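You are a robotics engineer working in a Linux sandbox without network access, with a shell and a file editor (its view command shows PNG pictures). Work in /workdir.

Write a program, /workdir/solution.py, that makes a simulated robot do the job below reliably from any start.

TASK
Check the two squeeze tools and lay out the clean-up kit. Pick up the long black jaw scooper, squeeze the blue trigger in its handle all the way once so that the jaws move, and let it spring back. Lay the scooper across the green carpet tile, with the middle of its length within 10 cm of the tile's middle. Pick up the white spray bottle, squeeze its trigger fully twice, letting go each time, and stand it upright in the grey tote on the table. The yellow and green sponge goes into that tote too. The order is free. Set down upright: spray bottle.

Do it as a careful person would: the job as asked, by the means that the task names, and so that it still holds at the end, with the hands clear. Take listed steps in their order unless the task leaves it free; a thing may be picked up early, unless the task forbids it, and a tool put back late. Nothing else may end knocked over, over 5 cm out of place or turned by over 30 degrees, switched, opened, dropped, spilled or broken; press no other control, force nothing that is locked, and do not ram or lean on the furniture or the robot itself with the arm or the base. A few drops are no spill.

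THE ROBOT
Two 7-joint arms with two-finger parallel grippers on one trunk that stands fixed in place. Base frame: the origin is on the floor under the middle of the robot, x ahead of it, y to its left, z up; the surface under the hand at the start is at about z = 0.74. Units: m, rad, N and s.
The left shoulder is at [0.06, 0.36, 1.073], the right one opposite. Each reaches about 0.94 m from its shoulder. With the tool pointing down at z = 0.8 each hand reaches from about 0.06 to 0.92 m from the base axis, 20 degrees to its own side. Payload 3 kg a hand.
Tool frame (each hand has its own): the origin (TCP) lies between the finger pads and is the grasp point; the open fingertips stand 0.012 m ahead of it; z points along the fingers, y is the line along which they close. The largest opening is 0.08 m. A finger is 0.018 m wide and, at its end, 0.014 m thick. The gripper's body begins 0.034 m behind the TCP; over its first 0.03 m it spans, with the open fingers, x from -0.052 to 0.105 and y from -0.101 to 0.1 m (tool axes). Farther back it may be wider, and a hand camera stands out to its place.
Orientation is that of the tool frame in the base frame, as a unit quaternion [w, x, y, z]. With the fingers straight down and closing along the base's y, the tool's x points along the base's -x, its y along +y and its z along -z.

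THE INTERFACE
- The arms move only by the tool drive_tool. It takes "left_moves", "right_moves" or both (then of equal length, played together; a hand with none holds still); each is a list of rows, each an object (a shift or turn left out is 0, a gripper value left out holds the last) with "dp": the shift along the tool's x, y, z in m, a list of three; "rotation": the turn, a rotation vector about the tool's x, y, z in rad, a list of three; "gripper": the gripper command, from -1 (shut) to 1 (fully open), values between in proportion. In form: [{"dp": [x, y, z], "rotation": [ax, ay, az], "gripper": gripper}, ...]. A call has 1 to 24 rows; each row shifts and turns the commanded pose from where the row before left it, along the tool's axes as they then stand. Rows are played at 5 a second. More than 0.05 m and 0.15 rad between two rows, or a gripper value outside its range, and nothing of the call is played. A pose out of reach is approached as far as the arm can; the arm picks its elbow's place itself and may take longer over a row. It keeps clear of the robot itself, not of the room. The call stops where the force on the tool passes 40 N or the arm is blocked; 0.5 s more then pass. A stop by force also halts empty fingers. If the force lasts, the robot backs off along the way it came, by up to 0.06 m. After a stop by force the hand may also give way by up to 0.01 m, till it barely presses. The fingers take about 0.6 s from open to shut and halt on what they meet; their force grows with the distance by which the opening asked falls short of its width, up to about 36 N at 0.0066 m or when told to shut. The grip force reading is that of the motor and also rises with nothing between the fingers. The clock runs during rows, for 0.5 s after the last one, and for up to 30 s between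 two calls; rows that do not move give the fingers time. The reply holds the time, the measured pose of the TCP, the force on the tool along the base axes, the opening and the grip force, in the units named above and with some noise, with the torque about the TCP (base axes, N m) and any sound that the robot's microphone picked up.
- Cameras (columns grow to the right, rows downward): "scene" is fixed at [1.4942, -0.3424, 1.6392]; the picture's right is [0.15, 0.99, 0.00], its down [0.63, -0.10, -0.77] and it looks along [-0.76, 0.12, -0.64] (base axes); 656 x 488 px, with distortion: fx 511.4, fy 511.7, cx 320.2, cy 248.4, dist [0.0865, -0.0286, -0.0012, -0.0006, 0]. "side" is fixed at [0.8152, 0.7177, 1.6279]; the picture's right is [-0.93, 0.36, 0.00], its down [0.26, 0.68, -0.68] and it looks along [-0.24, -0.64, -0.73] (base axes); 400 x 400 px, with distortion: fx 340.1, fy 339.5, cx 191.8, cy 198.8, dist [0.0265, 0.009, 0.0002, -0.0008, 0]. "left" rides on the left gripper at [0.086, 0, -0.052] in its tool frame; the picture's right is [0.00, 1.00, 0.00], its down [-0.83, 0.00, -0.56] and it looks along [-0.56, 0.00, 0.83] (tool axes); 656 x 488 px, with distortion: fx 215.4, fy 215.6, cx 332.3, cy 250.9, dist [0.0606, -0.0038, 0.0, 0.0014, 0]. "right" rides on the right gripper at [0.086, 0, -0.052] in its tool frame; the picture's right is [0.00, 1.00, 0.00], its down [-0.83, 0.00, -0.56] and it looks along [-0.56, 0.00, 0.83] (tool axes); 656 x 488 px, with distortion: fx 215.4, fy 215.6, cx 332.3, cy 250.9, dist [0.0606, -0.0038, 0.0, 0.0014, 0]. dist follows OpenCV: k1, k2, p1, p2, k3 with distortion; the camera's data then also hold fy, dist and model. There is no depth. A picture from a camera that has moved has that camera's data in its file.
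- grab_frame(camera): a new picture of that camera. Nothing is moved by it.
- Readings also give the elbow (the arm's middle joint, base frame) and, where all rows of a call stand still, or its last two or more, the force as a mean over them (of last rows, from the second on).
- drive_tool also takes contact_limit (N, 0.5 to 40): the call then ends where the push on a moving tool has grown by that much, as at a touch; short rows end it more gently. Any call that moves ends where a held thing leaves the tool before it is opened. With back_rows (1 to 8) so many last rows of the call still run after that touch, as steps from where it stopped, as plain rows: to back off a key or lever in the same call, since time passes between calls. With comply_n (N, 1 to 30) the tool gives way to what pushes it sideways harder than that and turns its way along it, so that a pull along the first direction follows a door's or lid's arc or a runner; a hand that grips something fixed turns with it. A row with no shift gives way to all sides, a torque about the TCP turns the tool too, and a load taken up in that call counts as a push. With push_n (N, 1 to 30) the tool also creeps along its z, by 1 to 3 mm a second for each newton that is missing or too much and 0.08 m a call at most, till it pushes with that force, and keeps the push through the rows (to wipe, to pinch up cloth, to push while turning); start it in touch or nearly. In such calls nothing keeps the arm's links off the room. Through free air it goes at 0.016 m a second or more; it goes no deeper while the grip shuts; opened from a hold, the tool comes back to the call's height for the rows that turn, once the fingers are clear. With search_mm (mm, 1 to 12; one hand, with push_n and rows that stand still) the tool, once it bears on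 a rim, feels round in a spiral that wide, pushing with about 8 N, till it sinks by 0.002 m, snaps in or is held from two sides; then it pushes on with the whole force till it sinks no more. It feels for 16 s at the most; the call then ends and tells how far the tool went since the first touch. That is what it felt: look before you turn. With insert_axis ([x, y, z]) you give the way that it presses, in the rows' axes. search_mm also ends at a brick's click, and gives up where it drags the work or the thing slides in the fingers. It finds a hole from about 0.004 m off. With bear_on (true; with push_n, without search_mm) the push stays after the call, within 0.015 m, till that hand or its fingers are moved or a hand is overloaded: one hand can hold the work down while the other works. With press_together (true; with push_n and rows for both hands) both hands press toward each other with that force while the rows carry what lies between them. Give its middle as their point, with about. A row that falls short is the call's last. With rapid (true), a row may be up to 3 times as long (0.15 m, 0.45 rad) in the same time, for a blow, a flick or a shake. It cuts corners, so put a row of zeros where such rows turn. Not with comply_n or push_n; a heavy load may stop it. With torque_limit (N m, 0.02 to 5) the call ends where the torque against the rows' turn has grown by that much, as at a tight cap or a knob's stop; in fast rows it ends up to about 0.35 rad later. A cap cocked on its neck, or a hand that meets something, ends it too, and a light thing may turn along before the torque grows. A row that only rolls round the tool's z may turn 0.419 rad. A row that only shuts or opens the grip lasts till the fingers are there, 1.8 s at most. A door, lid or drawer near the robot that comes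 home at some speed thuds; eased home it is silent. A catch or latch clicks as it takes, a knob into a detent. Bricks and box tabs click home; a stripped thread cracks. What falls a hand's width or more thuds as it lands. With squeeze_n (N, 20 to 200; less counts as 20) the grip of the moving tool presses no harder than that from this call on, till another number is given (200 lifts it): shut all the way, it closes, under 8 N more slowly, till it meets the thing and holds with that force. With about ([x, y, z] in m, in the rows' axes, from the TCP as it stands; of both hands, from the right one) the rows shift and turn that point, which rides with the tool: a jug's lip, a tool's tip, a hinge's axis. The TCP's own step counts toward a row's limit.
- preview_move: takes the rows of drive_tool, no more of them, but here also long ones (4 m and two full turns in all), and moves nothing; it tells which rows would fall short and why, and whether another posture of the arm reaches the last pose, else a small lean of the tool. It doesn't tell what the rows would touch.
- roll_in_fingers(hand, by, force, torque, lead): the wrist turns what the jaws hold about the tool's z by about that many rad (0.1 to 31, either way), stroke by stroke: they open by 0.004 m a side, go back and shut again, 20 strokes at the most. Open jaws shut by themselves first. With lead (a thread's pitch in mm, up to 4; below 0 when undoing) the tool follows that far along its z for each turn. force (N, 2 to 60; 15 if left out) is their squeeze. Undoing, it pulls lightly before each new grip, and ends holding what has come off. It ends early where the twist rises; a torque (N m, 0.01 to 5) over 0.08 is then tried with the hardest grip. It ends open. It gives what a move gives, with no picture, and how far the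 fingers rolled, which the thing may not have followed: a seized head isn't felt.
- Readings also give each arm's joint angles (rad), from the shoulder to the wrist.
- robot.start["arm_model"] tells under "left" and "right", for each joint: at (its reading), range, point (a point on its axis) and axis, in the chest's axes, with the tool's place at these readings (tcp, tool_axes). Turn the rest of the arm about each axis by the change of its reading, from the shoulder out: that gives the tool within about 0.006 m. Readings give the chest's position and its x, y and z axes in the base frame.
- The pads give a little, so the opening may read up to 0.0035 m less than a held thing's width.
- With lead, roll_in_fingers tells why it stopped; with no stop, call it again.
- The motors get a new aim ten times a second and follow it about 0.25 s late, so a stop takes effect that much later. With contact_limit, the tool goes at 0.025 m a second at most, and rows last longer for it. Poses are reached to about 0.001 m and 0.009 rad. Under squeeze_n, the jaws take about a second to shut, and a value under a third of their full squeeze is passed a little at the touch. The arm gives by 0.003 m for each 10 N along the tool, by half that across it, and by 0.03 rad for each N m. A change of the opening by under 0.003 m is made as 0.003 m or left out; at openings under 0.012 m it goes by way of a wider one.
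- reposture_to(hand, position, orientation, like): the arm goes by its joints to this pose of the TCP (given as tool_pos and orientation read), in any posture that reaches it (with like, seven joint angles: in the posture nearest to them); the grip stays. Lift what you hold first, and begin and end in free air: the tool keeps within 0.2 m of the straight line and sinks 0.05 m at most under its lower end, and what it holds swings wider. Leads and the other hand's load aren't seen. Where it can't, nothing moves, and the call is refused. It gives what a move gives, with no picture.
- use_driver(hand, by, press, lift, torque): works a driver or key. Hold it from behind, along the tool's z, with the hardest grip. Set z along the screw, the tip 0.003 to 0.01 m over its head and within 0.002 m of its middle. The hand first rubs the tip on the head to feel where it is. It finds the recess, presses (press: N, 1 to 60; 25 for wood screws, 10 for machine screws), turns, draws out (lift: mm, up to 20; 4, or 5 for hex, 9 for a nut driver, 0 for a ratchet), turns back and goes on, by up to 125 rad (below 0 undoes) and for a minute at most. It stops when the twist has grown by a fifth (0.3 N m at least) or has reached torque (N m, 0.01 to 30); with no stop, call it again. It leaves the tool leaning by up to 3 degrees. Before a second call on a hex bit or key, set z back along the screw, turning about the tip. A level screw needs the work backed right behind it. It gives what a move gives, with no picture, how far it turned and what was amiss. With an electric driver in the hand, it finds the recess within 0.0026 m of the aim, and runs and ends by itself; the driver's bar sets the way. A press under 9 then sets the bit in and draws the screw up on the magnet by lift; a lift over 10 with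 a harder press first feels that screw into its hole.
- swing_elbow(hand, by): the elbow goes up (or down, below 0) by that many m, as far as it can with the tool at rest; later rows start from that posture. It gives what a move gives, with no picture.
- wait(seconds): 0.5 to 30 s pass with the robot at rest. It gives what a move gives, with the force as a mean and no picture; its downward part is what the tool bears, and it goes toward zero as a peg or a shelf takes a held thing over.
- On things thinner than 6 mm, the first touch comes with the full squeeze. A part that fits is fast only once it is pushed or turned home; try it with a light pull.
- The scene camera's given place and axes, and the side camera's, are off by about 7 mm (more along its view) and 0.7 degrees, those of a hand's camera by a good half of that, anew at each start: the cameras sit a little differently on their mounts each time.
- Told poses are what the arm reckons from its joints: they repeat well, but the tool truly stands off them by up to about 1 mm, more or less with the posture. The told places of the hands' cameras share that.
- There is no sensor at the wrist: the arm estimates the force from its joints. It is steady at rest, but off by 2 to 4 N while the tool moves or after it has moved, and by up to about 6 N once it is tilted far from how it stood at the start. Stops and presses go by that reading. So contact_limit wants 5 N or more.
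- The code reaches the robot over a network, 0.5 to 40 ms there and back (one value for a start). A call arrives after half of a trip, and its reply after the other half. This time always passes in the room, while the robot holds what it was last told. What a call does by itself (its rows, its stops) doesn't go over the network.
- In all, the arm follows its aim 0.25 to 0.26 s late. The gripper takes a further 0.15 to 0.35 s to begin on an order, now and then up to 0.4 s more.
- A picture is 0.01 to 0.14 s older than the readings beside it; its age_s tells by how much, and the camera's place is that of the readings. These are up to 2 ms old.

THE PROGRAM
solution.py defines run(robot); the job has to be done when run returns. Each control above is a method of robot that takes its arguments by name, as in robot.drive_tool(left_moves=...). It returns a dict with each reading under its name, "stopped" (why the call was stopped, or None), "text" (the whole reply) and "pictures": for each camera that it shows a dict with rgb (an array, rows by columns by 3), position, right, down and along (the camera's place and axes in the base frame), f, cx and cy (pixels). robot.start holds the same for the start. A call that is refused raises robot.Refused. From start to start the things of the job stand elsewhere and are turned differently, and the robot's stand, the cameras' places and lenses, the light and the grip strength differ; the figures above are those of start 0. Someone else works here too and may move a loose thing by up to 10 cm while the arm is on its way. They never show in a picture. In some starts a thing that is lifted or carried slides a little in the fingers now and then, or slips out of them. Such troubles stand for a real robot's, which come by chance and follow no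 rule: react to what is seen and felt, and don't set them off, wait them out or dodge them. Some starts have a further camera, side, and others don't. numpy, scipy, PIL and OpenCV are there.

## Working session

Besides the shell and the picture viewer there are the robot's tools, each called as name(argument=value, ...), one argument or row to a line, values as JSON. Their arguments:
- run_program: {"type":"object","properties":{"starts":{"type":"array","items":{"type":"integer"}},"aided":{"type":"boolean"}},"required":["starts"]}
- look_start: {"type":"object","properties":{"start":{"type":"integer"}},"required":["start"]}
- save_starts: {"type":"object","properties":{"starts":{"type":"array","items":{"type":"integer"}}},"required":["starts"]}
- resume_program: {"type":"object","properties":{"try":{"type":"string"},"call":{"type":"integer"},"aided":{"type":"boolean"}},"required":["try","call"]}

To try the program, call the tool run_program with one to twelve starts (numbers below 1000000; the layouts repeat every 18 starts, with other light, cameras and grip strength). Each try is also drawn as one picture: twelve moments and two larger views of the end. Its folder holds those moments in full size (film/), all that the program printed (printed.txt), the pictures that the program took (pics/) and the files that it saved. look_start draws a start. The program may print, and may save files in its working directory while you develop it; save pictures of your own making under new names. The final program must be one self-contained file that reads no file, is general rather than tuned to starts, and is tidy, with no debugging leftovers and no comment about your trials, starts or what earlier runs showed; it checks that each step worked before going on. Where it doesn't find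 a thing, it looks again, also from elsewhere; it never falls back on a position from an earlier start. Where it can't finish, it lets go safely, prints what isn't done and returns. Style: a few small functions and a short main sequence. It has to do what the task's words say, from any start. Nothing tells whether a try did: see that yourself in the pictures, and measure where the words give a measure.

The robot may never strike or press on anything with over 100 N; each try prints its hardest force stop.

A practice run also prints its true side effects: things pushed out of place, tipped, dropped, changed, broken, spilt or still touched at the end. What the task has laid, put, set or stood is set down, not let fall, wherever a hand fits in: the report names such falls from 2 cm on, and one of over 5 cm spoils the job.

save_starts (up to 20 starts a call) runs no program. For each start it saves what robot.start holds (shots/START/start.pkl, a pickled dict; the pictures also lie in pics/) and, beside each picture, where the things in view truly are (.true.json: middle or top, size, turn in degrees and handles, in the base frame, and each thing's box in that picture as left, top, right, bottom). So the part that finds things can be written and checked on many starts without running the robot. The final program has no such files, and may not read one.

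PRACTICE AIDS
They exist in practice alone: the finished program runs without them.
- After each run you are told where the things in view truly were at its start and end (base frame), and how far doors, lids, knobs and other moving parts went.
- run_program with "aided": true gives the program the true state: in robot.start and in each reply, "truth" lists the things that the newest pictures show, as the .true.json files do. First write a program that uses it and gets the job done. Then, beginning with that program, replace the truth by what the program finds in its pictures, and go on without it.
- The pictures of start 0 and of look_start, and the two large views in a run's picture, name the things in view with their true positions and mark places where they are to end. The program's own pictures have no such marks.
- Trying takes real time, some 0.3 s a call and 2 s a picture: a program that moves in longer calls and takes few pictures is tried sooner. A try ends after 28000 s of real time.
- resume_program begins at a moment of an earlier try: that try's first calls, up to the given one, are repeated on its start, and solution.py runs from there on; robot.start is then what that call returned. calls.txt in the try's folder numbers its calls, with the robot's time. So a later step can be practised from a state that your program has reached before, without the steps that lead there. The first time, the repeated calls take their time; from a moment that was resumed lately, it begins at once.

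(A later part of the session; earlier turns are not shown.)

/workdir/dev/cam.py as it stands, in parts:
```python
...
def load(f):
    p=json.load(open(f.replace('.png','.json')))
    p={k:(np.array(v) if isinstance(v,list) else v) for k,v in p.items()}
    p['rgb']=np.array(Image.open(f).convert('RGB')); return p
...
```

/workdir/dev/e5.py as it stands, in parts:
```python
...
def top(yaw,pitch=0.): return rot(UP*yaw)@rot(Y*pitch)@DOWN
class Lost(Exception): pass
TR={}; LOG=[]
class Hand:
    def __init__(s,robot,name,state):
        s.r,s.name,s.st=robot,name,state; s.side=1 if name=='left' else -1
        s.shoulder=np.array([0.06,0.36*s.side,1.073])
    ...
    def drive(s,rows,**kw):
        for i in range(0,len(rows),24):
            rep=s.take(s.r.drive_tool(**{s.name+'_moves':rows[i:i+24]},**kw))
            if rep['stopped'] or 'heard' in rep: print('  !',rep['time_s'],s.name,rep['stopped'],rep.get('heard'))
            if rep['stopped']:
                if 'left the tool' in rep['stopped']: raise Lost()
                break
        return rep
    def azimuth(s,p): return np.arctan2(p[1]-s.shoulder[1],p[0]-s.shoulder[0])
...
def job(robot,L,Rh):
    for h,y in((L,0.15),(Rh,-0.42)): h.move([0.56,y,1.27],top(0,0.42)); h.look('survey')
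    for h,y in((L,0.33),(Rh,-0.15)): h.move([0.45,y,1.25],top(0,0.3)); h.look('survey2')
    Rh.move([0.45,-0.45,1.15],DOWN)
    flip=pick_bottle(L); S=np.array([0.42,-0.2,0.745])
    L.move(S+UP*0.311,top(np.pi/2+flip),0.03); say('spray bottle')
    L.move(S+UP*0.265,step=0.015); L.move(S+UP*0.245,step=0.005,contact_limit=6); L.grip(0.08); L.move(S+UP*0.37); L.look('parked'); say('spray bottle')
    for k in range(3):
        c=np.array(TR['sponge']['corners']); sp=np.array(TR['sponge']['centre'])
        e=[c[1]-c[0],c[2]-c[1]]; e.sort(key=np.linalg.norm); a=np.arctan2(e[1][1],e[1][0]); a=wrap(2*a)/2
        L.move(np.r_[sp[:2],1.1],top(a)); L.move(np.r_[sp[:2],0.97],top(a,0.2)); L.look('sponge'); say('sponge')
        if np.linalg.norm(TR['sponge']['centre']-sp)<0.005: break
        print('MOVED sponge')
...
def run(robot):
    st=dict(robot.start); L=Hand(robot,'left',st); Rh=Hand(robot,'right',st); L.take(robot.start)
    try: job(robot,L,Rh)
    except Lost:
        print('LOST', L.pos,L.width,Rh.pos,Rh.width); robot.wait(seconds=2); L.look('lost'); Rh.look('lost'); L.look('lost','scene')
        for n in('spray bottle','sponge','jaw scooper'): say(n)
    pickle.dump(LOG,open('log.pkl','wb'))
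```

run_program(
  starts=[1,2,3,4,5,6],
  aided=true,
)

```text
start 1: the program ran to its end; ended at 86 s after 67 calls; force stops 0; side effects: spray trigger was pressed out of turn; spray is still touched; spray trigger is still touched; picture: runs/006_start1/film.png
truly, at the start (base frame, m): sponge middle [0.329, 0.117, 0.756]; grey tote middle [0.749, 0.112, 0.83], turned 168.0 degrees; jaw scooper middle [0.585, -0.393, 0.782], turned 2.0 degrees; scooper trigger middle [0.586, -0.414, 0.784], slid to -0.0 (shut 0.0, open 0.034); carpet tile middle [0.42, -0.4, 0.742], turned -90.0 degrees; spray bottle middle [0.464, -0.033, 0.875], turned -97.0 degrees; spray bottle trigger middle [0.469, 0.004, 0.965], turned to -0.0 degrees (shut 0.0, open 20.0); rack box top [0.749, 0.112, 0.744], turned 168.0 degrees
truly, at the end (base frame, m): sponge middle [0.735, 0.116, 0.76]; grey tote middle [0.749, 0.112, 0.83], turned 168.0 degrees; jaw scooper middle [0.585, -0.393, 0.782], turned 2.0 degrees; scooper trigger middle [0.586, -0.414, 0.784], slid to -0.0 (shut 0.0, open 0.034); carpet tile middle [0.42, -0.4, 0.742], turned -90.0 degrees; spray bottle middle [0.429, -0.15, 0.938], turned -179.0 degrees; spray bottle trigger middle [0.451, -0.15, 1.03], turned to 14.7 degrees (shut 0.0, open 20.0); rack box top [0.749, 0.112, 0.744], turned 168.0 degrees
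truly, parts that move: scooper trigger slides from 0 (shut) to 34 (open) mm: -0 at the start, -0 to -0 on the way, -0 at the end; spray bottle trigger turns from 0 (shut) to 20 (open) degrees: -0 at the start, -0 to 14.7 on the way, 14.7 at the end; front scooper jaw turns from 0 (shut) to 42 (open) degrees: -0 at the start, -0 to -0 on the way, -0 at the end; kitchen scale tare button slides from 0 (shut) to 2 (open) mm: -0 at the start, -0 to -0 on the way, -0 at the end
329, 0.117, 0.756]}
44.1 left [0.329 0.117 0.762]  w 0.08 F [-1.   0.4  0.5] q [ 0.2  0.4  0.3  2.7 -0.9  0.1  1. ]
  grip left 0.048 0.0492 5.5
48.4 left [0.329 0.117 0.98 ]  w 0.0492 F [-1.   0.  -0.6] q [ 0.  -0.6  0.8  2.8  0.5  0.9 -0.1]
51.1 left [0.7343 0.1151 0.98  ]  w 0.0492 F [-1.3  0.2  0.6] q [-0.1  0.7  0.6  1.4 -0.4  1.2  0.4]
53.9 left [0.7343 0.1151 0.769 ]  w 0.0492 F [-1.5 -0.6  0.7] q [-0.   1.   0.5  1.4 -0.6  0.8  0.4]
  grip left 0.08 0.08 0.0
57.8 left [0.7343 0.1151 0.98  ]  w 0.08 F [-1.6 -0.5  0.7] q [-0.1  0.7  0.6  1.4 -0.4  1.2  0.4]
     sponge {'centre': [0.735, 0.116, 0.76]}
60.0 left [0.6  0.12 1.25]  w 0.08 F [0.4 1.3 0. ] q [-0.2  0.4  0.8  1.2 -0.1  1.8  0.5]
60.7 left [0.6009 0.12   1.249 ]  w 0.08 F [-0.3 -0.1 -0.2] q [-0.2  0.4  0.8  1.2 -0.1  1.8  0.5]
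64.0 left [ 0.421 -0.194  1.11 ]  w 0.08 F [-0.2  0.3  0.6] q [ 0.5  0.8  0.9  1.  -0.7  1.9 -0.3]
     spray bottle {'centre': [0.421, -0.194, 0.877], 'yaw': 90.0, 'tilt': 3}
65.2 left [ 0.421 -0.194  1.04 ]  w 0.08 F [-0.6  1.2 -0.3] q [ 0.1  0.6  1.1  1.6 -0.6  1.2 -0.2]
     spray bottle {'centre': [0.421, -0.194, 0.877], 'yaw': 90.0, 'tilt': 3}
66.5 left [ 0.421 -0.192  0.996]  w 0.08 F [-0.2  0.4  0.3] q [ 0.2  0.7  1.   1.7 -0.6  1.2 -0.2]
     spray bottle {'centre': [0.421, -0.194, 0.877], 'yaw': 90.0, 'tilt': 3}
  grip left 0 0.0239 44.3
70.4 left [ 0.4202 -0.1923  1.0563]  w 0.0239 F [-0.4  0.6 -7.7] q [ 0.1  0.6  1.1  1.6 -0.6  1.3 -0.3]
     spray bottle {'centre': [0.421, -0.192, 0.937], 'yaw': 90.0, 'tilt': 3}
73.3 left [ 0.42  -0.15   1.056]  w 0.0239 F [-0.7 -0.2 -7.7] q [ 0.2  0.4  0.9  1.8 -0.3  1.1  1.2]
     spray bottle {'centre': [0.422, -0.15, 0.937], 'yaw': -180.0, 'tilt': 3}
77.2 right [ 0.4345 -0.35    1.064 ]  w 0.08 F [ 1.4 -2.  -2.7] q [ 0.5 -0.6 -0.8  2.6  0.4  1.1 -1.9]
78.9 right [ 0.4345 -0.27    1.014 ]  w 0.08 F [ 1.3 -1.  -6.6] q [ 1.3 -0.4 -1.6  2.6  1.1  1.4 -2.5]
     spray bottle {'centre': [0.423, -0.15, 0.936], 'yaw': -180.0, 'tilt': 3}
81.2 right [ 0.4345 -0.15    1.014 ]  w 0.08 F [ 1.4 -0.1 -4.3] q [ 1.5 -0.4 -1.5  2.7  1.4  1.2 -2.6]
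  ! 83.7 right stopped in row 7 (right hand): the held thing left the tool; the commanded pose is now the measured one click
LOST [ 0.4219 -0.1508  1.0568] 0.0239 [ 0.4296 -0.1503  1.0121] 0.0547
     spray bottle {'centre': [0.429, -0.15, 0.938], 'yaw': -179.0, 'tilt': 6}
     sponge {'centre': [0.735, 0.116, 0.76]}
     jaw scooper {'centre': [0.585, -0.393, 0.782], 'yaw': 2.0, 'tilt': 96}

start 2: the program ran to its end; ended at 160 s after 115 calls; force stops 0; side effects: none; picture: runs/006_start2/film.png
truly, at the start (base frame, m): sponge middle [0.395, 0.281, 0.756]; grey tote middle [0.848, 0.115, 0.83], turned -172.0 degrees; jaw scooper middle [0.585, -0.393, 0.782], turned 2.0 degrees; scooper trigger middle [0.586, -0.414, 0.784], slid to -0.0 (shut 0.0, open 0.034); carpet tile middle [0.42, -0.4, 0.742], turned -90.0 degrees; spray bottle middle [0.272, -0.021, 0.875], turned -78.0 degrees; spray bottle trigger middle [0.265, 0.015, 0.965], turned to -0.0 degrees (shut 0.0, open 20.0); rack box top [0.848, 0.115, 0.744], turned -172.0 degrees
truly, at the end (base frame, m): sponge middle [0.837, 0.112, 0.76]; grey tote middle [0.848, 0.115, 0.83], turned -172.0 degrees; jaw scooper middle [0.418, -0.364, 0.782], turned 2.0 degrees; scooper trigger middle [0.42, -0.384, 0.784], slid to -0.0 (shut 0.0, open 0.034); carpet tile middle [0.42, -0.4, 0.742], turned -90.0 degrees; spray bottle middle [0.732, 0.102, 0.879], turned 98.0 degrees; spray bottle trigger middle [0.737, 0.066, 0.969], turned to -0.0 degrees (shut 0.0, open 20.0); rack box top [0.848, 0.115, 0.744], turned -172.0 degrees
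truly, parts that move: scooper trigger slides from 0 (shut) to 34 (open) mm: -0 at the start, -0 to 34 on the way, -0 at the end; spray bottle trigger turns from 0 (shut) to 20 (open) degrees: -0 at the start, -0 to 20 on the way, -0 at the end; front scooper jaw turns from 0 (shut) to 42 (open) degrees: -0 at the start, -0 to 42 on the way, -0 at the end; kitchen scale tare button slides from 0 (shut) to 2 (open) mm: -0 at the start, -0 to -0 on the way, -0 at the end; bucket handle turns from -42 (shut) to 222 (open) degrees: -42 at the start, -42 to -42 on the way, -42 at the end; back scooper jaw turns from 0 (shut) to 42 (open) degrees: -0 at the start, -0 to 42 on the way, -0 at the end
right [ 0.5885 -0.4924  0.8627]  w 0.0394 F [-0.4 -1.6  1.2] q [-0.1  0.3 -0.1  2.3 -0.1  0.6 -0.2]
     jaw scooper {'centre': [0.585, -0.393, 0.782], 'yaw': 2.0, 'tilt': 96}
123.5 right [ 0.5887 -0.4998  0.7911]  w 0.0394 F [ 0.4 -2.1  0.3] q [-0.1  0.5 -0.1  2.2 -0.1  0.4 -0.2]
  grip right 0 0.0099 25.1
127.8 right [ 0.5887 -0.4996  0.9031]  w 0.0099 F [-1.5 -0.6 -4.2] q [-0.1  0.2 -0.2  2.3 -0.1  0.6 -0.2]
     jaw scooper {'centre': [0.585, -0.396, 0.896], 'yaw': 2.0, 'tilt': 95}
130.3 right [ 0.4223 -0.4666  0.9031]  w 0.0099 F [ 1.2 -0.9 -3.1] q [-0.1 -0.2 -0.2  2.8 -0.3  0.5 -0.1]
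     jaw scooper {'centre': [0.418, -0.364, 0.897], 'yaw': 2.0, 'tilt': 95}
132.0 left [ 0.439 -0.116  1.07 ]  w 0.0797 F [2.1 0.9 0.9] q [ 0.1  0.4  0.9  1.6 -0.1  1.4  1. ]
133.4 left [ 0.439 -0.126  0.95 ]  w 0.0797 F [ 1.1 -0.5  0. ] q [ 0.2  0.5  0.8  1.8 -0.2  1.1  1. ]
     jaw scooper {'centre': [0.418, -0.364, 0.897], 'yaw': 2.0, 'tilt': 95}
134.5 left [ 0.4102 -0.1142  0.9271]  w 0.0797 F [ 0.7  0.3 -0.1] q [ 0.3  0.5  0.7  1.9 -0.5  1.1  1.3]
135.8 left [ 0.4103 -0.1175  0.8913]  w 0.0797 F [-0.1 -0.2 -0.5] q [ 0.4  0.6  0.7  1.9 -0.5  1.1  1.3]
137.2 left [ 0.4097 -0.0996  0.8896]  w 0.0799 F [ 0.4 -8.2  0.9] q [ 0.3  0.5  0.7  2.  -0.5  1.   1.3]
138.7 left [ 0.4097 -0.0969  0.872 ]  w 0.0799 F [  1.3 -10.1   1.1] q [ 0.2  0.5  0.7  2.2 -0.4  0.6  1.2]
  squeezed 0.049 25.4 [ 2.  -9.2 -0.8]
     scooper trigger {'centre': [0.418, -0.349, 0.894], 'now': 0.034}
145.9 left [ 0.4097 -0.0996  0.8896]  w 0.0799 F [ 0.8 -9.4  0.3] q [ 0.4  0.5  0.6  2.  -0.5  1.   1.3]
147.2 left [ 0.4102 -0.1151  0.895 ] SHORT 0.004 0.008 w 0.0799 F [ 1.7  0.  -1. ] q [ 0.4  0.5  0.7  1.9 -0.5  1.1  1.3]
148.8 left [ 0.41   -0.1095  0.9769]  w 0.0799 F [1.2 0.7 0.1] q [ 0.3  0.4  0.7  1.9 -0.4  1.2  1.2]
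     jaw scooper {'centre': [0.418, -0.364, 0.898], 'yaw': 2.0, 'tilt': 95}
150.9 left [0.5  0.1  1.15]  w 0.0799 F [ 1.8  0.1 -1.1] q [-0.  -0.2  0.5  2.1  0.1  1.2  0.5]
152.4 right [ 0.4223 -0.4666  0.8131]  w 0.0099 F [ 0.8 -0.7 -5.5] q [-0.1  0.1 -0.2  2.8 -0.4  0.2  0. ]
153.9 right [ 0.4223 -0.4666  0.7931]  w 0.0099 F [-0.8 -0.2 -5.3] q [-0.1  0.2 -0.2  2.8 -0.4  0.1  0.1]
  grip right 0.04 0.04 0.0
157.8 right [ 0.4223 -0.4666  0.9931]  w 0.04 F [-2.  -1.1 -2.3] q [-0.1 -0.4 -0.1  2.7 -0.2  0.8 -0.1]
159.7 right [ 0.5  -0.42  1.25]  w 0.04 F [ 1.3 -1.3  1.1] q [-0.  -0.1 -0.1  1.7 -0.1  2.  -0.1]
     jaw scooper {'centre': [0.418, -0.364, 0.782], 'yaw': 2.0, 'tilt': 96}

start 3: the program ran to its end; ended at 107 s after 79 calls; force stops 0; side effects: spray tipped; picture: runs/006_start3/film.png
truly, at the start (base frame, m): sponge middle [0.417, 0.336, 0.756]; grey tote middle [0.848, 0.159, 0.83], turned 170.0 degrees; jaw scooper middle [0.635, -0.393, 0.782], turned 2.0 degrees; scooper trigger middle [0.636, -0.414, 0.784], slid to -0.0 (shut 0.0, open 0.034); carpet tile middle [0.47, -0.4, 0.742], turned -90.0 degrees; spray bottle middle [0.336, 0.032, 0.875], turned 25.0 degrees; spray bottle trigger middle [0.302, 0.017, 0.965], turned to -0.0 degrees (shut 0.0, open 20.0); rack box top [0.848, 0.159, 0.744], turned 170.0 degrees
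truly, at the end (base frame, m): sponge middle [0.838, 0.16, 0.76]; grey tote middle [0.848, 0.159, 0.83], turned 170.0 degrees; jaw scooper middle [0.635, -0.393, 0.782], turned 2.0 degrees; scooper trigger middle [0.636, -0.414, 0.784], slid to -0.0 (shut 0.0, open 0.034); carpet tile middle [0.47, -0.4, 0.742], turned -90.0 degrees; spray bottle middle [0.771, -0.14, 0.767], turned -149.0 degrees; spray bottle trigger middle [0.849, -0.198, 0.765], turned to -0.0 degrees (shut 0.0, open 20.0); rack box top [0.848, 0.159, 0.744], turned 170.0 degrees
truly, parts that move: scooper trigger slides from 0 (shut) to 34 (open) mm: -0 at the start, -0 to -0 on the way, -0 at the end; spray bottle trigger turns from 0 (shut) to 20 (open) degrees: -0 at the start, -0 to 20 on the way, -0 at the end; kitchen scale tare button slides from 0 (shut) to 2 (open) mm: -0 at the start, -0 to -0 on the way, -0 at the end; motor switch turns from -25 (shut) to 25 (open) degrees: -25 at the start, -25 to -25 on the way, -25 at the end
6 0.5] q [-0.2  0.3  0.8  1.2 -0.1  1.8  0.5]
65.8 left [ 0.42  -0.195  1.11 ] SHORT 0.007 0.022 w 0.0796 F [1.6 1.5 0. ] q [ 0.5  0.8  0.9  1.1 -0.7  1.9 -0.3]
     spray bottle {'centre': [0.42, -0.195, 0.877], 'yaw': 90.0, 'tilt': 4}
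67.0 left [ 0.42  -0.195  1.04 ]  w 0.0796 F [0.8 0.8 2.3] q [ 0.1  0.6  1.1  1.6 -0.6  1.3 -0.2]
     spray bottle {'centre': [0.42, -0.195, 0.877], 'yaw': 90.0, 'tilt': 4}
68.1 left [ 0.42  -0.193  0.996]  w 0.0796 F [1.4 1.1 1.2] q [ 0.2  0.7  1.   1.7 -0.6  1.2 -0.2]
     spray bottle {'centre': [0.42, -0.195, 0.877], 'yaw': 90.0, 'tilt': 4}
  grip left 0 0.024 30.2
72.2 left [ 0.4203 -0.1935  1.0559]  w 0.024 F [ 1.2  1.8 -7.7] q [ 0.1  0.6  1.1  1.6 -0.6  1.3 -0.2]
     spray bottle {'centre': [0.42, -0.195, 0.936], 'yaw': 90.0, 'tilt': 4}
75.2 left [ 0.42  -0.15   1.056]  w 0.024 F [ 1.1  0.7 -6.6] q [ 0.2  0.4  0.9  1.8 -0.3  1.1  1.2]
     spray bottle {'centre': [0.421, -0.15, 0.938], 'yaw': 180.0, 'tilt': 3}
79.2 right [ 0.4345 -0.35    1.064 ]  w 0.08 F [-1.  -0.6  1.1] q [ 0.5 -0.6 -0.8  2.6  0.4  1.1 -1.9]
81.0 right [ 0.4345 -0.27    1.014 ]  w 0.08 F [ 0.3 -0.3 -0.7] q [ 1.3 -0.4 -1.6  2.6  1.1  1.4 -2.5]
     spray bottle {'centre': [0.421, -0.15, 0.938], 'yaw': 180.0, 'tilt': 3}
83.3 right [ 0.4345 -0.15    1.014 ]  w 0.08 F [ 0.8 -0.6 -2.5] q [ 1.6 -0.4 -1.5  2.7  1.4  1.2 -2.6]
  ! 87.4 right None click
  squeezed 0.0516 29.8 [-2.2  2.3 -2. ]
     spray bottle trigger {'centre': [0.448, -0.15, 1.032], 'now': 20.0}
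  ! 93.3 right None click
  squeezed 0.0514 30.0 [-5.7  1.8 -2. ]
     spray bottle trigger {'centre': [0.45, -0.149, 1.033], 'now': 20.0}
96.1 right [ 0.4345 -0.27    1.014 ]  w 0.08 F [-0.2  1.2 -0.4] q [ 1.3 -0.4 -1.6  2.6  1.1  1.4 -2.5]
97.8 right [ 0.4345 -0.4     1.114 ]  w 0.08 F [-0.6 -0.2 -1.5] q [ 0.4 -0.6 -0.8  2.5  0.4  1.3 -1.9]
101.9 right [ 0.45 -0.45  1.15]  w 0.08 F [-3.   1.  -1.1] q [-0.  -0.5 -0.2  2.4 -0.1  1.3 -0.2]
103.4 left [ 0.42  -0.15   1.195]  w 0.024 F [ 1.9  1.4 -6.9] q [ 0.2  0.3  0.9  1.5 -0.3  1.5  1.1]
     spray bottle {'centre': [0.43, -0.15, 1.077], 'yaw': -180.0, 'tilt': 8}
  ! 104.9 left stopped in row 5 (left hand): the held thing left the tool; the commanded pose is now the measured one thud
LOST [ 0.5104 -0.0473  1.1956] 0.0 [ 0.45   -0.4496  1.1499] 0.08
     spray bottle {'centre': [0.771, -0.14, 0.767], 'yaw': -149.0, 'tilt': 91}
     sponge {'centre': [0.838, 0.16, 0.76]}
     jaw scooper {'centre': [0.635, -0.393, 0.782], 'yaw': 2.0, 'tilt': 96}

start 4: the program ran to its end; ended at 160 s after 116 calls; force stops 0; side effects: none; picture: runs/006_start4/film.png
truly, at the start (base frame, m): sponge middle [0.401, 0.174, 0.756]; grey tote middle [0.75, 0.047, 0.83], turned 174.0 degrees; jaw scooper middle [0.635, -0.443, 0.782], turned 2.0 degrees; scooper trigger middle [0.636, -0.464, 0.784], slid to -0.0 (shut 0.0, open 0.034); carpet tile middle [0.47, -0.45, 0.742], turned -90.0 degrees; spray bottle middle [0.456, -0.051, 0.875], turned 140.0 degrees; spray bottle trigger middle [0.484, -0.074, 0.965], turned to -0.0 degrees (shut 0.0, open 20.0); rack box top [0.75, 0.047, 0.744], turned 174.0 degrees
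truly, at the end (base frame, m): sponge middle [0.737, 0.049, 0.76]; grey tote middle [0.75, 0.047, 0.83], turned 174.0 degrees; jaw scooper middle [0.542, -0.396, 0.782], turned 2.0 degrees; scooper trigger middle [0.543, -0.416, 0.784], slid to -0.0 (shut 0.0, open 0.034); carpet tile middle [0.544, -0.433, 0.742], turned -90.0 degrees; spray bottle middle [0.638, 0.088, 0.879], turned 84.0 degrees; spray bottle trigger middle [0.634, 0.051, 0.969], turned to -0.0 degrees (shut 0.0, open 20.0); rack box top [0.75, 0.047, 0.744], turned 174.0 degrees
truly, parts that move: scooper trigger slides from 0 (shut) to 34 (open) mm: -0 at the start, -0 to 34 on the way, -0 at the end; spray bottle trigger turns from 0 (shut) to 20 (open) degrees: -0 at the start, -0 to 20 on the way, -0 at the end; kitchen scale tare button slides from 0 (shut) to 2 (open) mm: -0 at the start, -0 to -0 on the way, -0 at the end; front scooper jaw turns from 0 (shut) to 42 (open) degrees: -0 at the start, -0 to 42 on the way, -0 at the end; back scooper jaw turns from 0 (shut) to 42 (open) degrees: -0 at the start, -0 to 42 on the way, -0 at the end
 0.8627]  w 0.0399 F [-0.9  1.8 -0.1] q [-0.1  0.5 -0.2  2.  -0.   0.6 -0.3]
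     jaw scooper {'centre': [0.635, -0.443, 0.782], 'yaw': 2.0, 'tilt': 96}
123.6 right [ 0.6387 -0.5498  0.7911]  w 0.0399 F [0.2 1.6 0.2] q [-0.1  0.6 -0.2  2.   0.   0.5 -0.3]
  grip right 0 0.0099 38.1
128.1 right [ 0.6387 -0.5496  0.9031]  w 0.0099 F [-0.3  1.8 -6.7] q [-0.1  0.4 -0.2  2.  -0.   0.7 -0.3]
     jaw scooper {'centre': [0.634, -0.447, 0.895], 'yaw': 2.0, 'tilt': 95}
129.9 right [ 0.5463 -0.4996  0.9031]  w 0.0099 F [-0.9  1.3 -5.5] q [-0.   0.1 -0.2  2.4 -0.1  0.6 -0.2]
     jaw scooper {'centre': [0.542, -0.396, 0.894], 'yaw': 2.0, 'tilt': 96}
131.8 left [ 0.562 -0.148  1.065]  w 0.0801 F [ 0.  -1.5 -0.5] q [ 0.5  0.8  0.4  0.9 -0.1  1.7  0.8]
133.2 left [ 0.562 -0.158  0.945]  w 0.0801 F [ 0.3 -1.2  0.3] q [ 0.5  0.8  0.4  1.2 -0.1  1.3  0.9]
     jaw scooper {'centre': [0.542, -0.395, 0.894], 'yaw': 2.0, 'tilt': 96}
134.5 left [ 0.5333 -0.1457  0.9224]  w 0.0801 F [-0.1 -0.4 -1.6] q [ 0.6  0.7  0.3  1.4 -0.3  1.2  1. ]
135.9 left [ 0.5334 -0.1494  0.8866]  w 0.0801 F [-0.2 -0.3 -1.7] q [ 0.6  0.8  0.3  1.4 -0.3  1.2  1.1]
137.2 left [ 0.5328 -0.1315  0.8847] SHORT 0.004 0.008 w 0.0801 F [ 1.1 -7.9  0.6] q [ 0.6  0.7  0.3  1.5 -0.3  1.1  1.1]
138.7 left [ 0.5327 -0.1289  0.8671]  w 0.0801 F [ 2.3 -9.8  0.8] q [ 0.4  0.7  0.4  1.8 -0.3  0.7  1. ]
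  squeezed 0.0489 38.2 [ 1.  -9.8  0.1]
     scooper trigger {'centre': [0.542, -0.38, 0.891], 'now': 0.034}
146.0 left [ 0.5328 -0.1315  0.8847]  w 0.0801 F [ 0.6 -9.4 -1.8] q [ 0.6  0.7  0.3  1.5 -0.4  1.1  1.1]
147.3 left [ 0.5334 -0.147   0.8903] SHORT 0.004 0.007 w 0.0798 F [ 0.3 -1.8 -1.7] q [ 0.6  0.8  0.3  1.4 -0.4  1.2  1.1]
148.9 left [ 0.5331 -0.1407  0.9721]  w 0.0798 F [ 1.1 -1.7 -3.2] q [ 0.6  0.6  0.3  1.4 -0.3  1.3  1. ]
     jaw scooper {'centre': [0.543, -0.395, 0.895], 'yaw': 2.0, 'tilt': 96}
151.1 left [0.5  0.1  1.15]  w 0.0798 F [ 0.9 -1.3  0.2] q [ 0.3 -0.2  0.2  2.   0.   1.3  0.5]
152.7 right [ 0.5463 -0.4996  0.8131]  w 0.0099 F [-2.7  3.6 -6.2] q [-0.1  0.4 -0.2  2.4 -0.1  0.4 -0.2]
154.2 right [ 0.5463 -0.4996  0.7931]  w 0.0099 F [-0.9  3.4 -6.2] q [-0.1  0.4 -0.2  2.4 -0.1  0.3 -0.2]
  grip right 0.04 0.0399 0.1
158.1 right [ 0.5463 -0.4996  0.9931]  w 0.0399 F [-0.2  1.9 -0.6] q [-0.  -0.  -0.2  2.3 -0.1  0.8 -0.2]
160.0 right [ 0.5  -0.42  1.25]  w 0.0399 F [-0.6  1.4 -1.1] q [ 0.  -0.1 -0.1  1.7 -0.1  2.  -0.1]
     jaw scooper {'centre': [0.542, -0.396, 0.782], 'yaw': 2.0, 'tilt': 96}

start 5: the program ran to its end; ended at 153 s after 114 calls; force stops 0; side effects: none; picture: runs/006_start5/film.png
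truly, at the start (base frame, m): sponge middle [0.359, 0.425, 0.756]; grey tote middle [0.608, 0.123, 0.83], turned -2.0 degrees; jaw scooper middle [0.635, -0.393, 0.782], turned 2.0 degrees; scooper trigger middle [0.636, -0.414, 0.784], slid to -0.0 (shut 0.0, open 0.034); carpet tile middle [0.47, -0.4, 0.742], turned -90.0 degrees; spray bottle middle [0.322, 0.145, 0.875], turned 106.0 degrees; spray bottle trigger middle [0.332, 0.109, 0.965], turned to -0.0 degrees (shut 0.0, open 20.0); rack box top [0.608, 0.123, 0.744], turned -2.0 degrees
truly, at the end (base frame, m): sponge middle [0.594, 0.124, 0.76]; grey tote middle [0.608, 0.123, 0.83], turned -2.0 degrees; jaw scooper middle [0.407, -0.357, 0.782], turned 2.0 degrees; scooper trigger middle [0.408, -0.377, 0.784], slid to -0.0 (shut 0.0, open 0.034); carpet tile middle [0.408, -0.393, 0.742], turned -90.0 degrees; spray bottle middle [0.491, 0.132, 0.879], turned 88.0 degrees; spray bottle trigger middle [0.49, 0.095, 0.969], turned to -0.0 degrees (shut 0.0, open 20.0); rack box top [0.608, 0.123, 0.744], turned -2.0 degrees
truly, parts that move: scooper trigger slides from 0 (shut) to 34 (open) mm: -0 at the start, -0 to 34 on the way, -0 at the end; spray bottle trigger turns from 0 (shut) to 20 (open) degrees: -0 at the start, -0 to 20 on the way, -0 at the end; kitchen scale tare button slides from 0 (shut) to 2 (open) mm: -0 at the start, -0 to -0 on the way, -0 at the end; front scooper jaw turns from 0 (shut) to 42 (open) degrees: -0 at the start, -0 to 42 on the way, -0 at the end; back scooper jaw turns from 0 (shut) to 42 (open) degrees: -0 at the start, -0 to 42 on the way, -0 at the end
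04 0.0
114.7 right [ 0.6385 -0.4924  0.8627]  w 0.04 F [ 0.  -1.1  0.4] q [-0.1  0.4 -0.1  2.1 -0.1  0.6 -0.2]
     jaw scooper {'centre': [0.635, -0.393, 0.782], 'yaw': 2.0, 'tilt': 96}
116.1 right [ 0.6387 -0.4998  0.7911]  w 0.04 F [-0.2  0.5  1.1] q [-0.1  0.6 -0.1  2.  -0.1  0.5 -0.2]
  grip right 0 0.0099 37.0
120.6 right [ 0.6387 -0.4996  0.9031]  w 0.0099 F [ 0.  -0.3 -5.5] q [-0.1  0.4 -0.1  2.1 -0.1  0.7 -0.2]
     jaw scooper {'centre': [0.637, -0.396, 0.894], 'yaw': 2.0, 'tilt': 96}
123.5 right [ 0.4103 -0.4596  0.9031]  w 0.0099 F [ 0.9 -1.4 -3.9] q [-0.1 -0.2 -0.2  2.8 -0.3  0.5 -0.1]
     jaw scooper {'centre': [0.407, -0.356, 0.894], 'yaw': 2.0, 'tilt': 96}
125.2 left [ 0.427 -0.108  1.066]  w 0.08 F [1.1 3.  0. ] q [0.6 0.3 0.3 1.7 0.1 1.4 0.8]
126.6 left [ 0.427 -0.118  0.946]  w 0.08 F [-1.1  0.5  1.1] q [0.6 0.4 0.3 1.9 0.1 1.  0.8]
     jaw scooper {'centre': [0.407, -0.355, 0.895], 'yaw': 2.0, 'tilt': 96}
127.9 left [ 0.3992 -0.1057  0.9234]  w 0.08 F [-0.6 -1.2  0.7] q [ 0.8  0.4  0.2  2.  -0.2  1.   1.1]
129.2 left [ 0.3993 -0.1094  0.8876]  w 0.08 F [-1.1 -0.4 -0.1] q [ 0.8  0.4  0.2  2.  -0.2  0.9  1.2]
130.5 left [ 0.3987 -0.0915  0.8857] SHORT 0.005 0.005 w 0.08 F [ 1.4 -7.7  1.1] q [ 0.8  0.4  0.2  2.  -0.2  0.9  1.2]
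132.1 left [ 0.3987 -0.0889  0.8681]  w 0.08 F [ 0.2 -9.1  1.8] q [ 0.6  0.3  0.3  2.2 -0.1  0.5  1. ]
  squeezed 0.049 36.2 [ 0.2 -9.2  0.8]
     scooper trigger {'centre': [0.407, -0.34, 0.891], 'now': 0.034}
139.3 left [ 0.3987 -0.0915  0.8857]  w 0.08 F [ 0.9 -8.8 -0.1] q [ 0.8  0.4  0.2  2.  -0.2  0.9  1.2]
140.7 left [ 0.3992 -0.107   0.8913] SHORT 0.005 0.010 w 0.0799 F [-1.7  3.4  0.4] q [ 0.8  0.4  0.2  2.  -0.2  0.9  1.2]
142.2 left [ 0.399  -0.1007  0.9731]  w 0.0799 F [0.1 0.4 2. ] q [ 0.8  0.3  0.2  1.9 -0.2  1.1  1.1]
     jaw scooper {'centre': [0.407, -0.355, 0.895], 'yaw': 2.0, 'tilt': 95}
144.3 left [0.5  0.1  1.15]  w 0.0799 F [-0.8  1.1  1.1] q [ 0.5 -0.2  0.   2.   0.   1.2  0.5]
145.8 right [ 0.4103 -0.4596  0.8131]  w 0.0099 F [-1.4  0.5 -3.3] q [-0.1  0.1 -0.2  2.8 -0.4  0.2  0.1]
147.4 right [ 0.4103 -0.4596  0.7931]  w 0.0099 F [-1.   0.3 -4.1] q [-0.1  0.2 -0.2  2.8 -0.5  0.1  0.1]
  grip right 0.04 0.0399 0.0
151.0 right [ 0.4103 -0.4596  0.9931]  w 0.0399 F [ 0.2 -0.8 -0.9] q [-0.1 -0.5 -0.1  2.8 -0.2  0.8 -0.1]
152.9 right [ 0.5  -0.42  1.25]  w 0.0399 F [ 0.  -0.8 -0.2] q [-0.  -0.1 -0.1  1.6 -0.1  2.  -0.1]
     jaw scooper {'centre': [0.407, -0.357, 0.782], 'yaw': 2.0, 'tilt': 96}

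start 6: the program ran to its end; ended at 141 s after 107 calls; force stops 0; side effects: scooper is still touched; scooper trigger is still touched; picture: runs/006_start6/film.png
truly, at the start (base frame, m): sponge middle [0.42, 0.297, 0.756]; grey tote middle [0.741, 0.186, 0.83], turned 2.0 degrees; jaw scooper middle [0.685, -0.343, 0.782], turned 2.0 degrees; scooper trigger middle [0.686, -0.364, 0.784], slid to -0.0 (shut 0.0, open 0.034); carpet tile middle [0.52, -0.35, 0.742], turned -90.0 degrees; spray bottle middle [0.48, 0.087, 0.875], turned -31.0 degrees; spray bottle trigger middle [0.448, 0.106, 0.965], turned to -0.0 degrees (shut 0.0, open 20.0); rack box top [0.741, 0.186, 0.744], turned 2.0 degrees
truly, at the end (base frame, m): sponge middle [0.728, 0.186, 0.76]; grey tote middle [0.741, 0.186, 0.83], turned 2.0 degrees; jaw scooper middle [0.518, -0.309, 0.89], turned 2.0 degrees; scooper trigger middle [0.518, -0.315, 0.891], slid to 0.0147 (shut 0.0, open 0.034); carpet tile middle [0.52, -0.35, 0.742], turned -90.0 degrees; spray bottle middle [0.623, 0.203, 0.879], turned 92.0 degrees; spray bottle trigger middle [0.624, 0.167, 0.969], turned to -0.0 degrees (shut 0.0, open 20.0); rack box top [0.741, 0.186, 0.744], turned 2.0 degrees; back scooper jaw middle [0.531, -0.654, 0.867], turned to 18.2 degrees (shut 0.0, open 42.0); front scooper jaw middle [0.531, -0.639, 0.993], turned to 18.2 degrees (shut 0.0, open 42.0)
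truly, parts that move: scooper trigger slides from 0 (shut) to 34 (open) mm: -0 at the start, -0 to 16.1 on the way, 14.7 at the end; spray bottle trigger turns from 0 (shut) to 20 (open) degrees: -0 at the start, -0 to 20 on the way, -0 at the end; front scooper jaw turns from 0 (shut) to 42 (open) degrees: -0 at the start, -0 to 19.9 on the way, 18.2 at the end; kitchen scale tare button slides from 0 (shut) to 2 (open) mm: -0 at the start, -0 to -0 on the way, -0 at the end; back scooper jaw turns from 0 (shut) to 42 (open) degrees: -0 at the start, -0 to 19.9 on the way, 18.2 at the end
orce on the tool changed by as much as was asked; the commanded pose now lies on the row's line, as far along as the tool got None
108.2 left [0.625 0.212 0.99 ] SHORT 0.006 0.006 w 0.0239 F [ 0.   0.7 -4.7] q [-0.3  0.2  0.6  2.  -0.2  0.9 -1.2]
  grip left 0.08 0.08 0.0
111.9 left [0.625 0.212 1.12 ]  w 0.08 F [ 0.7  0.1 -1.3] q [-0.3  0.1  0.6  1.8 -0.   1.2 -1.2]
     spray bottle {'centre': [0.623, 0.203, 0.879], 'yaw': 92.0, 'tilt': 0}
114.9 left [0.5  0.1  1.15]  w 0.08 F [0.3 0.7 0.2] q [-0.2 -0.2  0.7  2.   0.1  1.3  0.4]
117.2 right [ 0.6887 -0.4496  0.9931]  w 0.08 F [ 0.  -0.8 -0.4] q [-0.   0.5 -0.1  1.5 -0.1  1.4 -0.1]
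     jaw scooper {'centre': [0.685, -0.343, 0.782], 'yaw': 2.0, 'tilt': 96}
  grip right 0.04 0.0399 0.0
120.6 right [ 0.6885 -0.4424  0.8627]  w 0.0399 F [ 0.2  0.4 -1. ] q [-0.   0.5 -0.1  1.9 -0.1  0.7 -0.1]
     jaw scooper {'centre': [0.685, -0.343, 0.782], 'yaw': 2.0, 'tilt': 96}
121.9 right [ 0.6887 -0.4498  0.7911]  w 0.0399 F [-0.2 -0.2  1.2] q [-0.   0.7 -0.1  1.9 -0.1  0.6 -0.1]
  grip right 0 0.0099 35.2
126.3 right [ 0.6887 -0.4496  0.9031]  w 0.0099 F [ 0.6 -0.5 -5.6] q [-0.   0.5 -0.1  1.9 -0.1  0.8 -0.1]
     jaw scooper {'centre': [0.685, -0.347, 0.894], 'yaw': 2.0, 'tilt': 96}
128.7 right [ 0.5223 -0.4166  0.9031]  w 0.0099 F [ 1.  0. -5.] q [ 0.   0.  -0.1  2.5 -0.2  0.6  0. ]
     jaw scooper {'centre': [0.517, -0.313, 0.893], 'yaw': 2.0, 'tilt': 96}
130.3 left [ 0.536 -0.065  1.063]  w 0.08 F [ 0.2  1.2 -1. ] q [ 0.1  0.6  0.8  1.5 -0.2  1.5  0.9]
131.6 left [ 0.536 -0.075  0.943]  w 0.08 F [-0.8  1.6  0.4] q [ 0.1  0.6  0.8  1.7 -0.3  1.2  0.9]
     jaw scooper {'centre': [0.518, -0.313, 0.893], 'yaw': 2.0, 'tilt': 96}
132.7 left [ 0.5084 -0.0635  0.9205]  w 0.08 F [-0.1  0.5  0.4] q [ 0.2  0.5  0.6  1.8 -0.5  1.1  1.1]
134.0 left [ 0.5086 -0.0673  0.8847]  w 0.08 F [-0.6  2.6  2.1] q [ 0.3  0.6  0.6  1.8 -0.5  1.1  1.2]
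135.4 left [ 0.5079 -0.0494  0.8828]  w 0.08 F [-0.3 -7.3  0.1] q [ 0.2  0.6  0.6  1.8 -0.5  1.   1.2]
136.9 left [ 0.5078 -0.0469  0.8652]  w 0.08 F [ 0.  -9.6  2.9] q [ 0.   0.6  0.7  2.1 -0.5  0.6  1.1]
  ! 138.8 left stopped in row 6 (left hand): the held thing left the tool; the commanded pose is now the measured one None
LOST [ 0.5082 -0.043   0.8651] 0.0672 [ 0.5218 -0.4127  0.902 ] 0.0099
     spray bottle {'centre': [0.623, 0.203, 0.879], 'yaw': 92.0, 'tilt': 0}
     sponge {'centre': [0.728, 0.186, 0.76]}
     jaw scooper {'centre': [0.518, -0.309, 0.89], 'yaw': 2.0, 'tilt': 97}
```

```bash
cd /workdir
grep -n -E "spray bottle|grip left" runs/006_start3/printed.txt | cut -c1-120; ls runs/006_start3; python3 - <<'E'
import pickle,numpy as np
from PIL import Image
L=pickle.load(open('/workdir/runs/006_start3/log.pkl','rb'))
print([(i,l[0]) for i,l in enumerate(L)])
sel=[l for l in L if l[0] in('station','side','squeezed','high','lost')]
sel=[sel[i] for i in (0,1,3,4,5,7)]
W=Image.new('RGB',(656*3,488*2))
for i,l in enumerate(sel): W.paste(Image.fromarray(l[2]['rgb']),(656*(i%3),488*(i//3)))
W.resize((1476,732)).save('/workdir/out/a.png')
E
```

```text
8:     spray bottle {'centre': [0.336, 0.032, 0.875], 'yaw': 25.0, 'tilt': 0}
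10:     spray bottle {'centre': [0.336, 0.032, 0.875], 'yaw': 25.0, 'tilt': 0}
12:     spray bottle {'centre': [0.336, 0.032, 0.875], 'yaw': 25.0, 'tilt': 0}
13:  grip left 0 0.024 29.9
15:     spray bottle {'centre': [0.335, 0.031, 0.935], 'yaw': 25.0, 'tilt': 0}
17:     spray bottle {'centre': [0.419, -0.204, 0.936], 'yaw': 90.0, 'tilt': 1}
21:  grip left 0.08 0.08 0.0
23:     spray bottle {'centre': [0.42, -0.195, 0.877], 'yaw': 90.0, 'tilt': 4}
30:  grip left 0.048 0.0496 4.8
34:  grip left 0.08 0.0796 0.1
40:     spray bottle {'centre': [0.42, -0.195, 0.877], 'yaw': 90.0, 'tilt': 4}
42:     spray bottle {'centre': [0.42, -0.195, 0.877], 'yaw': 90.0, 'tilt': 4}
44:     spray bottle {'centre': [0.42, -0.195, 0.877], 'yaw': 90.0, 'tilt': 4}
45:  grip left 0 0.024 30.2
47:     spray bottle {'centre': [0.42, -0.195, 0.936], 'yaw': 90.0, 'tilt': 4}
49:     spray bottle {'centre': [0.421, -0.15, 0.938], 'yaw': 180.0, 'tilt': 3}
52:     spray bottle {'centre': [0.421, -0.15, 0.938], 'yaw': 180.0, 'tilt': 3}
56:     spray bottle trigger {'centre': [0.448, -0.15, 1.032], 'now': 20.0}
59:     spray bottle trigger {'centre': [0.45, -0.149, 1.033], 'now': 20.0}
64:     spray bottle {'centre': [0.43, -0.15, 1.077], 'yaw': -180.0, 'tilt': 8}
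67:     spray bottle {'centre': [0.771, -0.14, 0.767], 'yaw': -149.0, 'tilt': 91}
calls.txt
film
film.png
log.pkl
pics
printed.txt
solution.py
[(0, 'survey'), (1, 'survey'), (2, 'survey2'), (3, 'survey2'), (4, 'bottle'), (5, 'bottle2'), (6, 'bottle3'), (7, 'bottle_held0'), (8, 'bottle_held'), (9, 'parked'), (10, 'sponge'), (11, 'sponge2'), (12, 'sponge_held0'), (13, 'sponge_held'), (14, 'sponge_held2'), (15, 'sponge_in'), (16, 'tote'), (17, 'bottle'), (18, 'bottle2'), (19, 'bottle3'), (20, 'bottle_held0'), (21, 'bottle_held'), (22, 'station'), (23, 'side'), (24, 'squeezed'), (25, 'squeezed'), (26, 'high'), (27, 'lost'), (28, 'lost'), (29, 'lost')]
```

View /workdir/out/a.png

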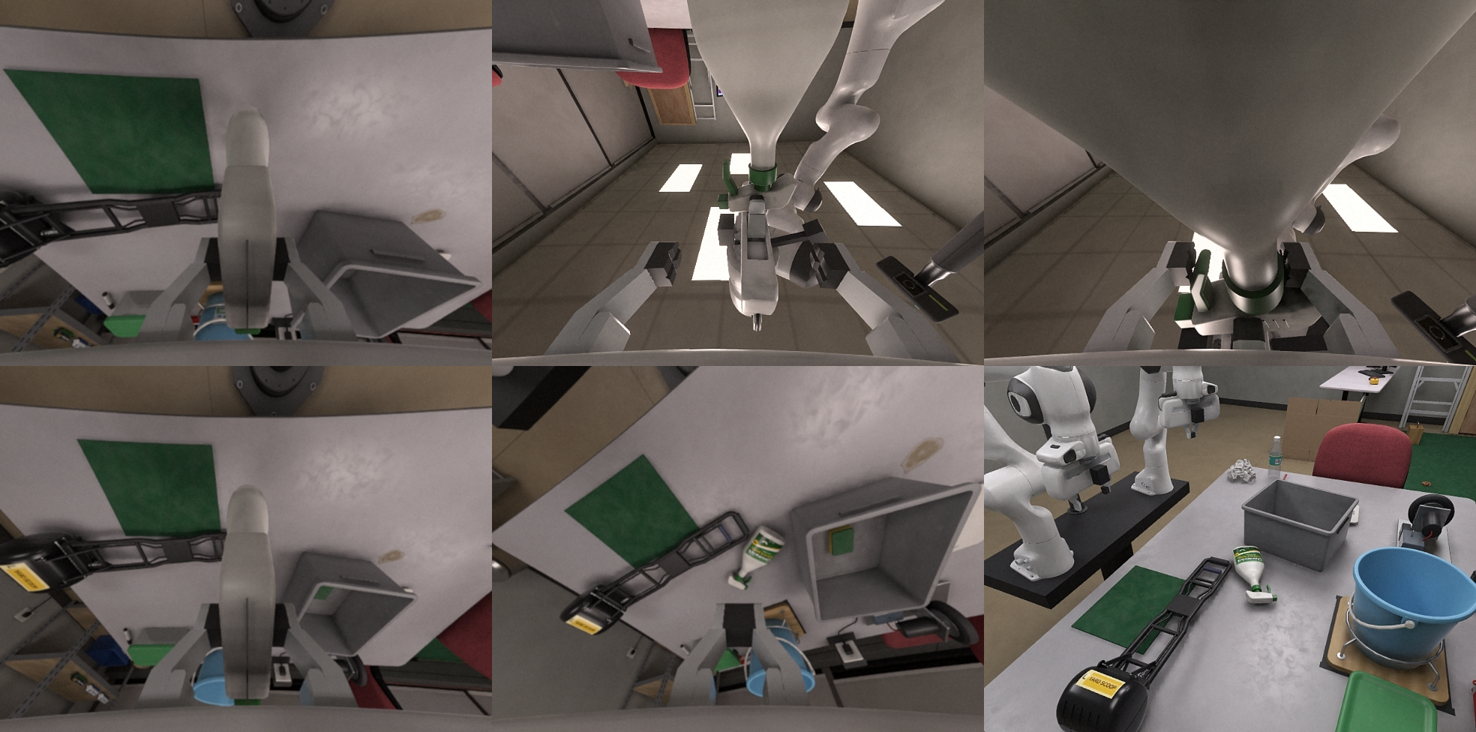

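```bash
cd /workdir; python3 - <<'E'
s=open('dev/e5.py').read()
s=s.replace("class Lost(Exception): pass","""class Lost(Exception): pass
_out=print; _f=open('log.txt','w')
def print(*a):
    _out(*a,file=_f)
    if str(a[0]).startswith(('LOST','MOVED')): _out(*a)""")
s=s.replace("if 'left the tool' in rep['stopped']: raise Lost()","""if 'left the tool' in rep['stopped']:
                    if any('gripper' in r for r in rows): return s.drive([r for r in rows if 'dp' not in r][-4:]+[{}]*3)
                    _out('LOST',rep['time_s'],rep['stopped'][:40],LOG[-1][0]); raise Lost()""")
s=s.replace("S=np.array([0.42,-0.2,0.745])","S=np.array([0.42,-0.12,0.745])")
s=s.replace("    pickle.dump(LOG","    _f.close(); pickle.dump(LOG")
open('dev/e5.py','w').write(s)
E
cp dev/e5.py solution.py
```

```text
(no output)
```

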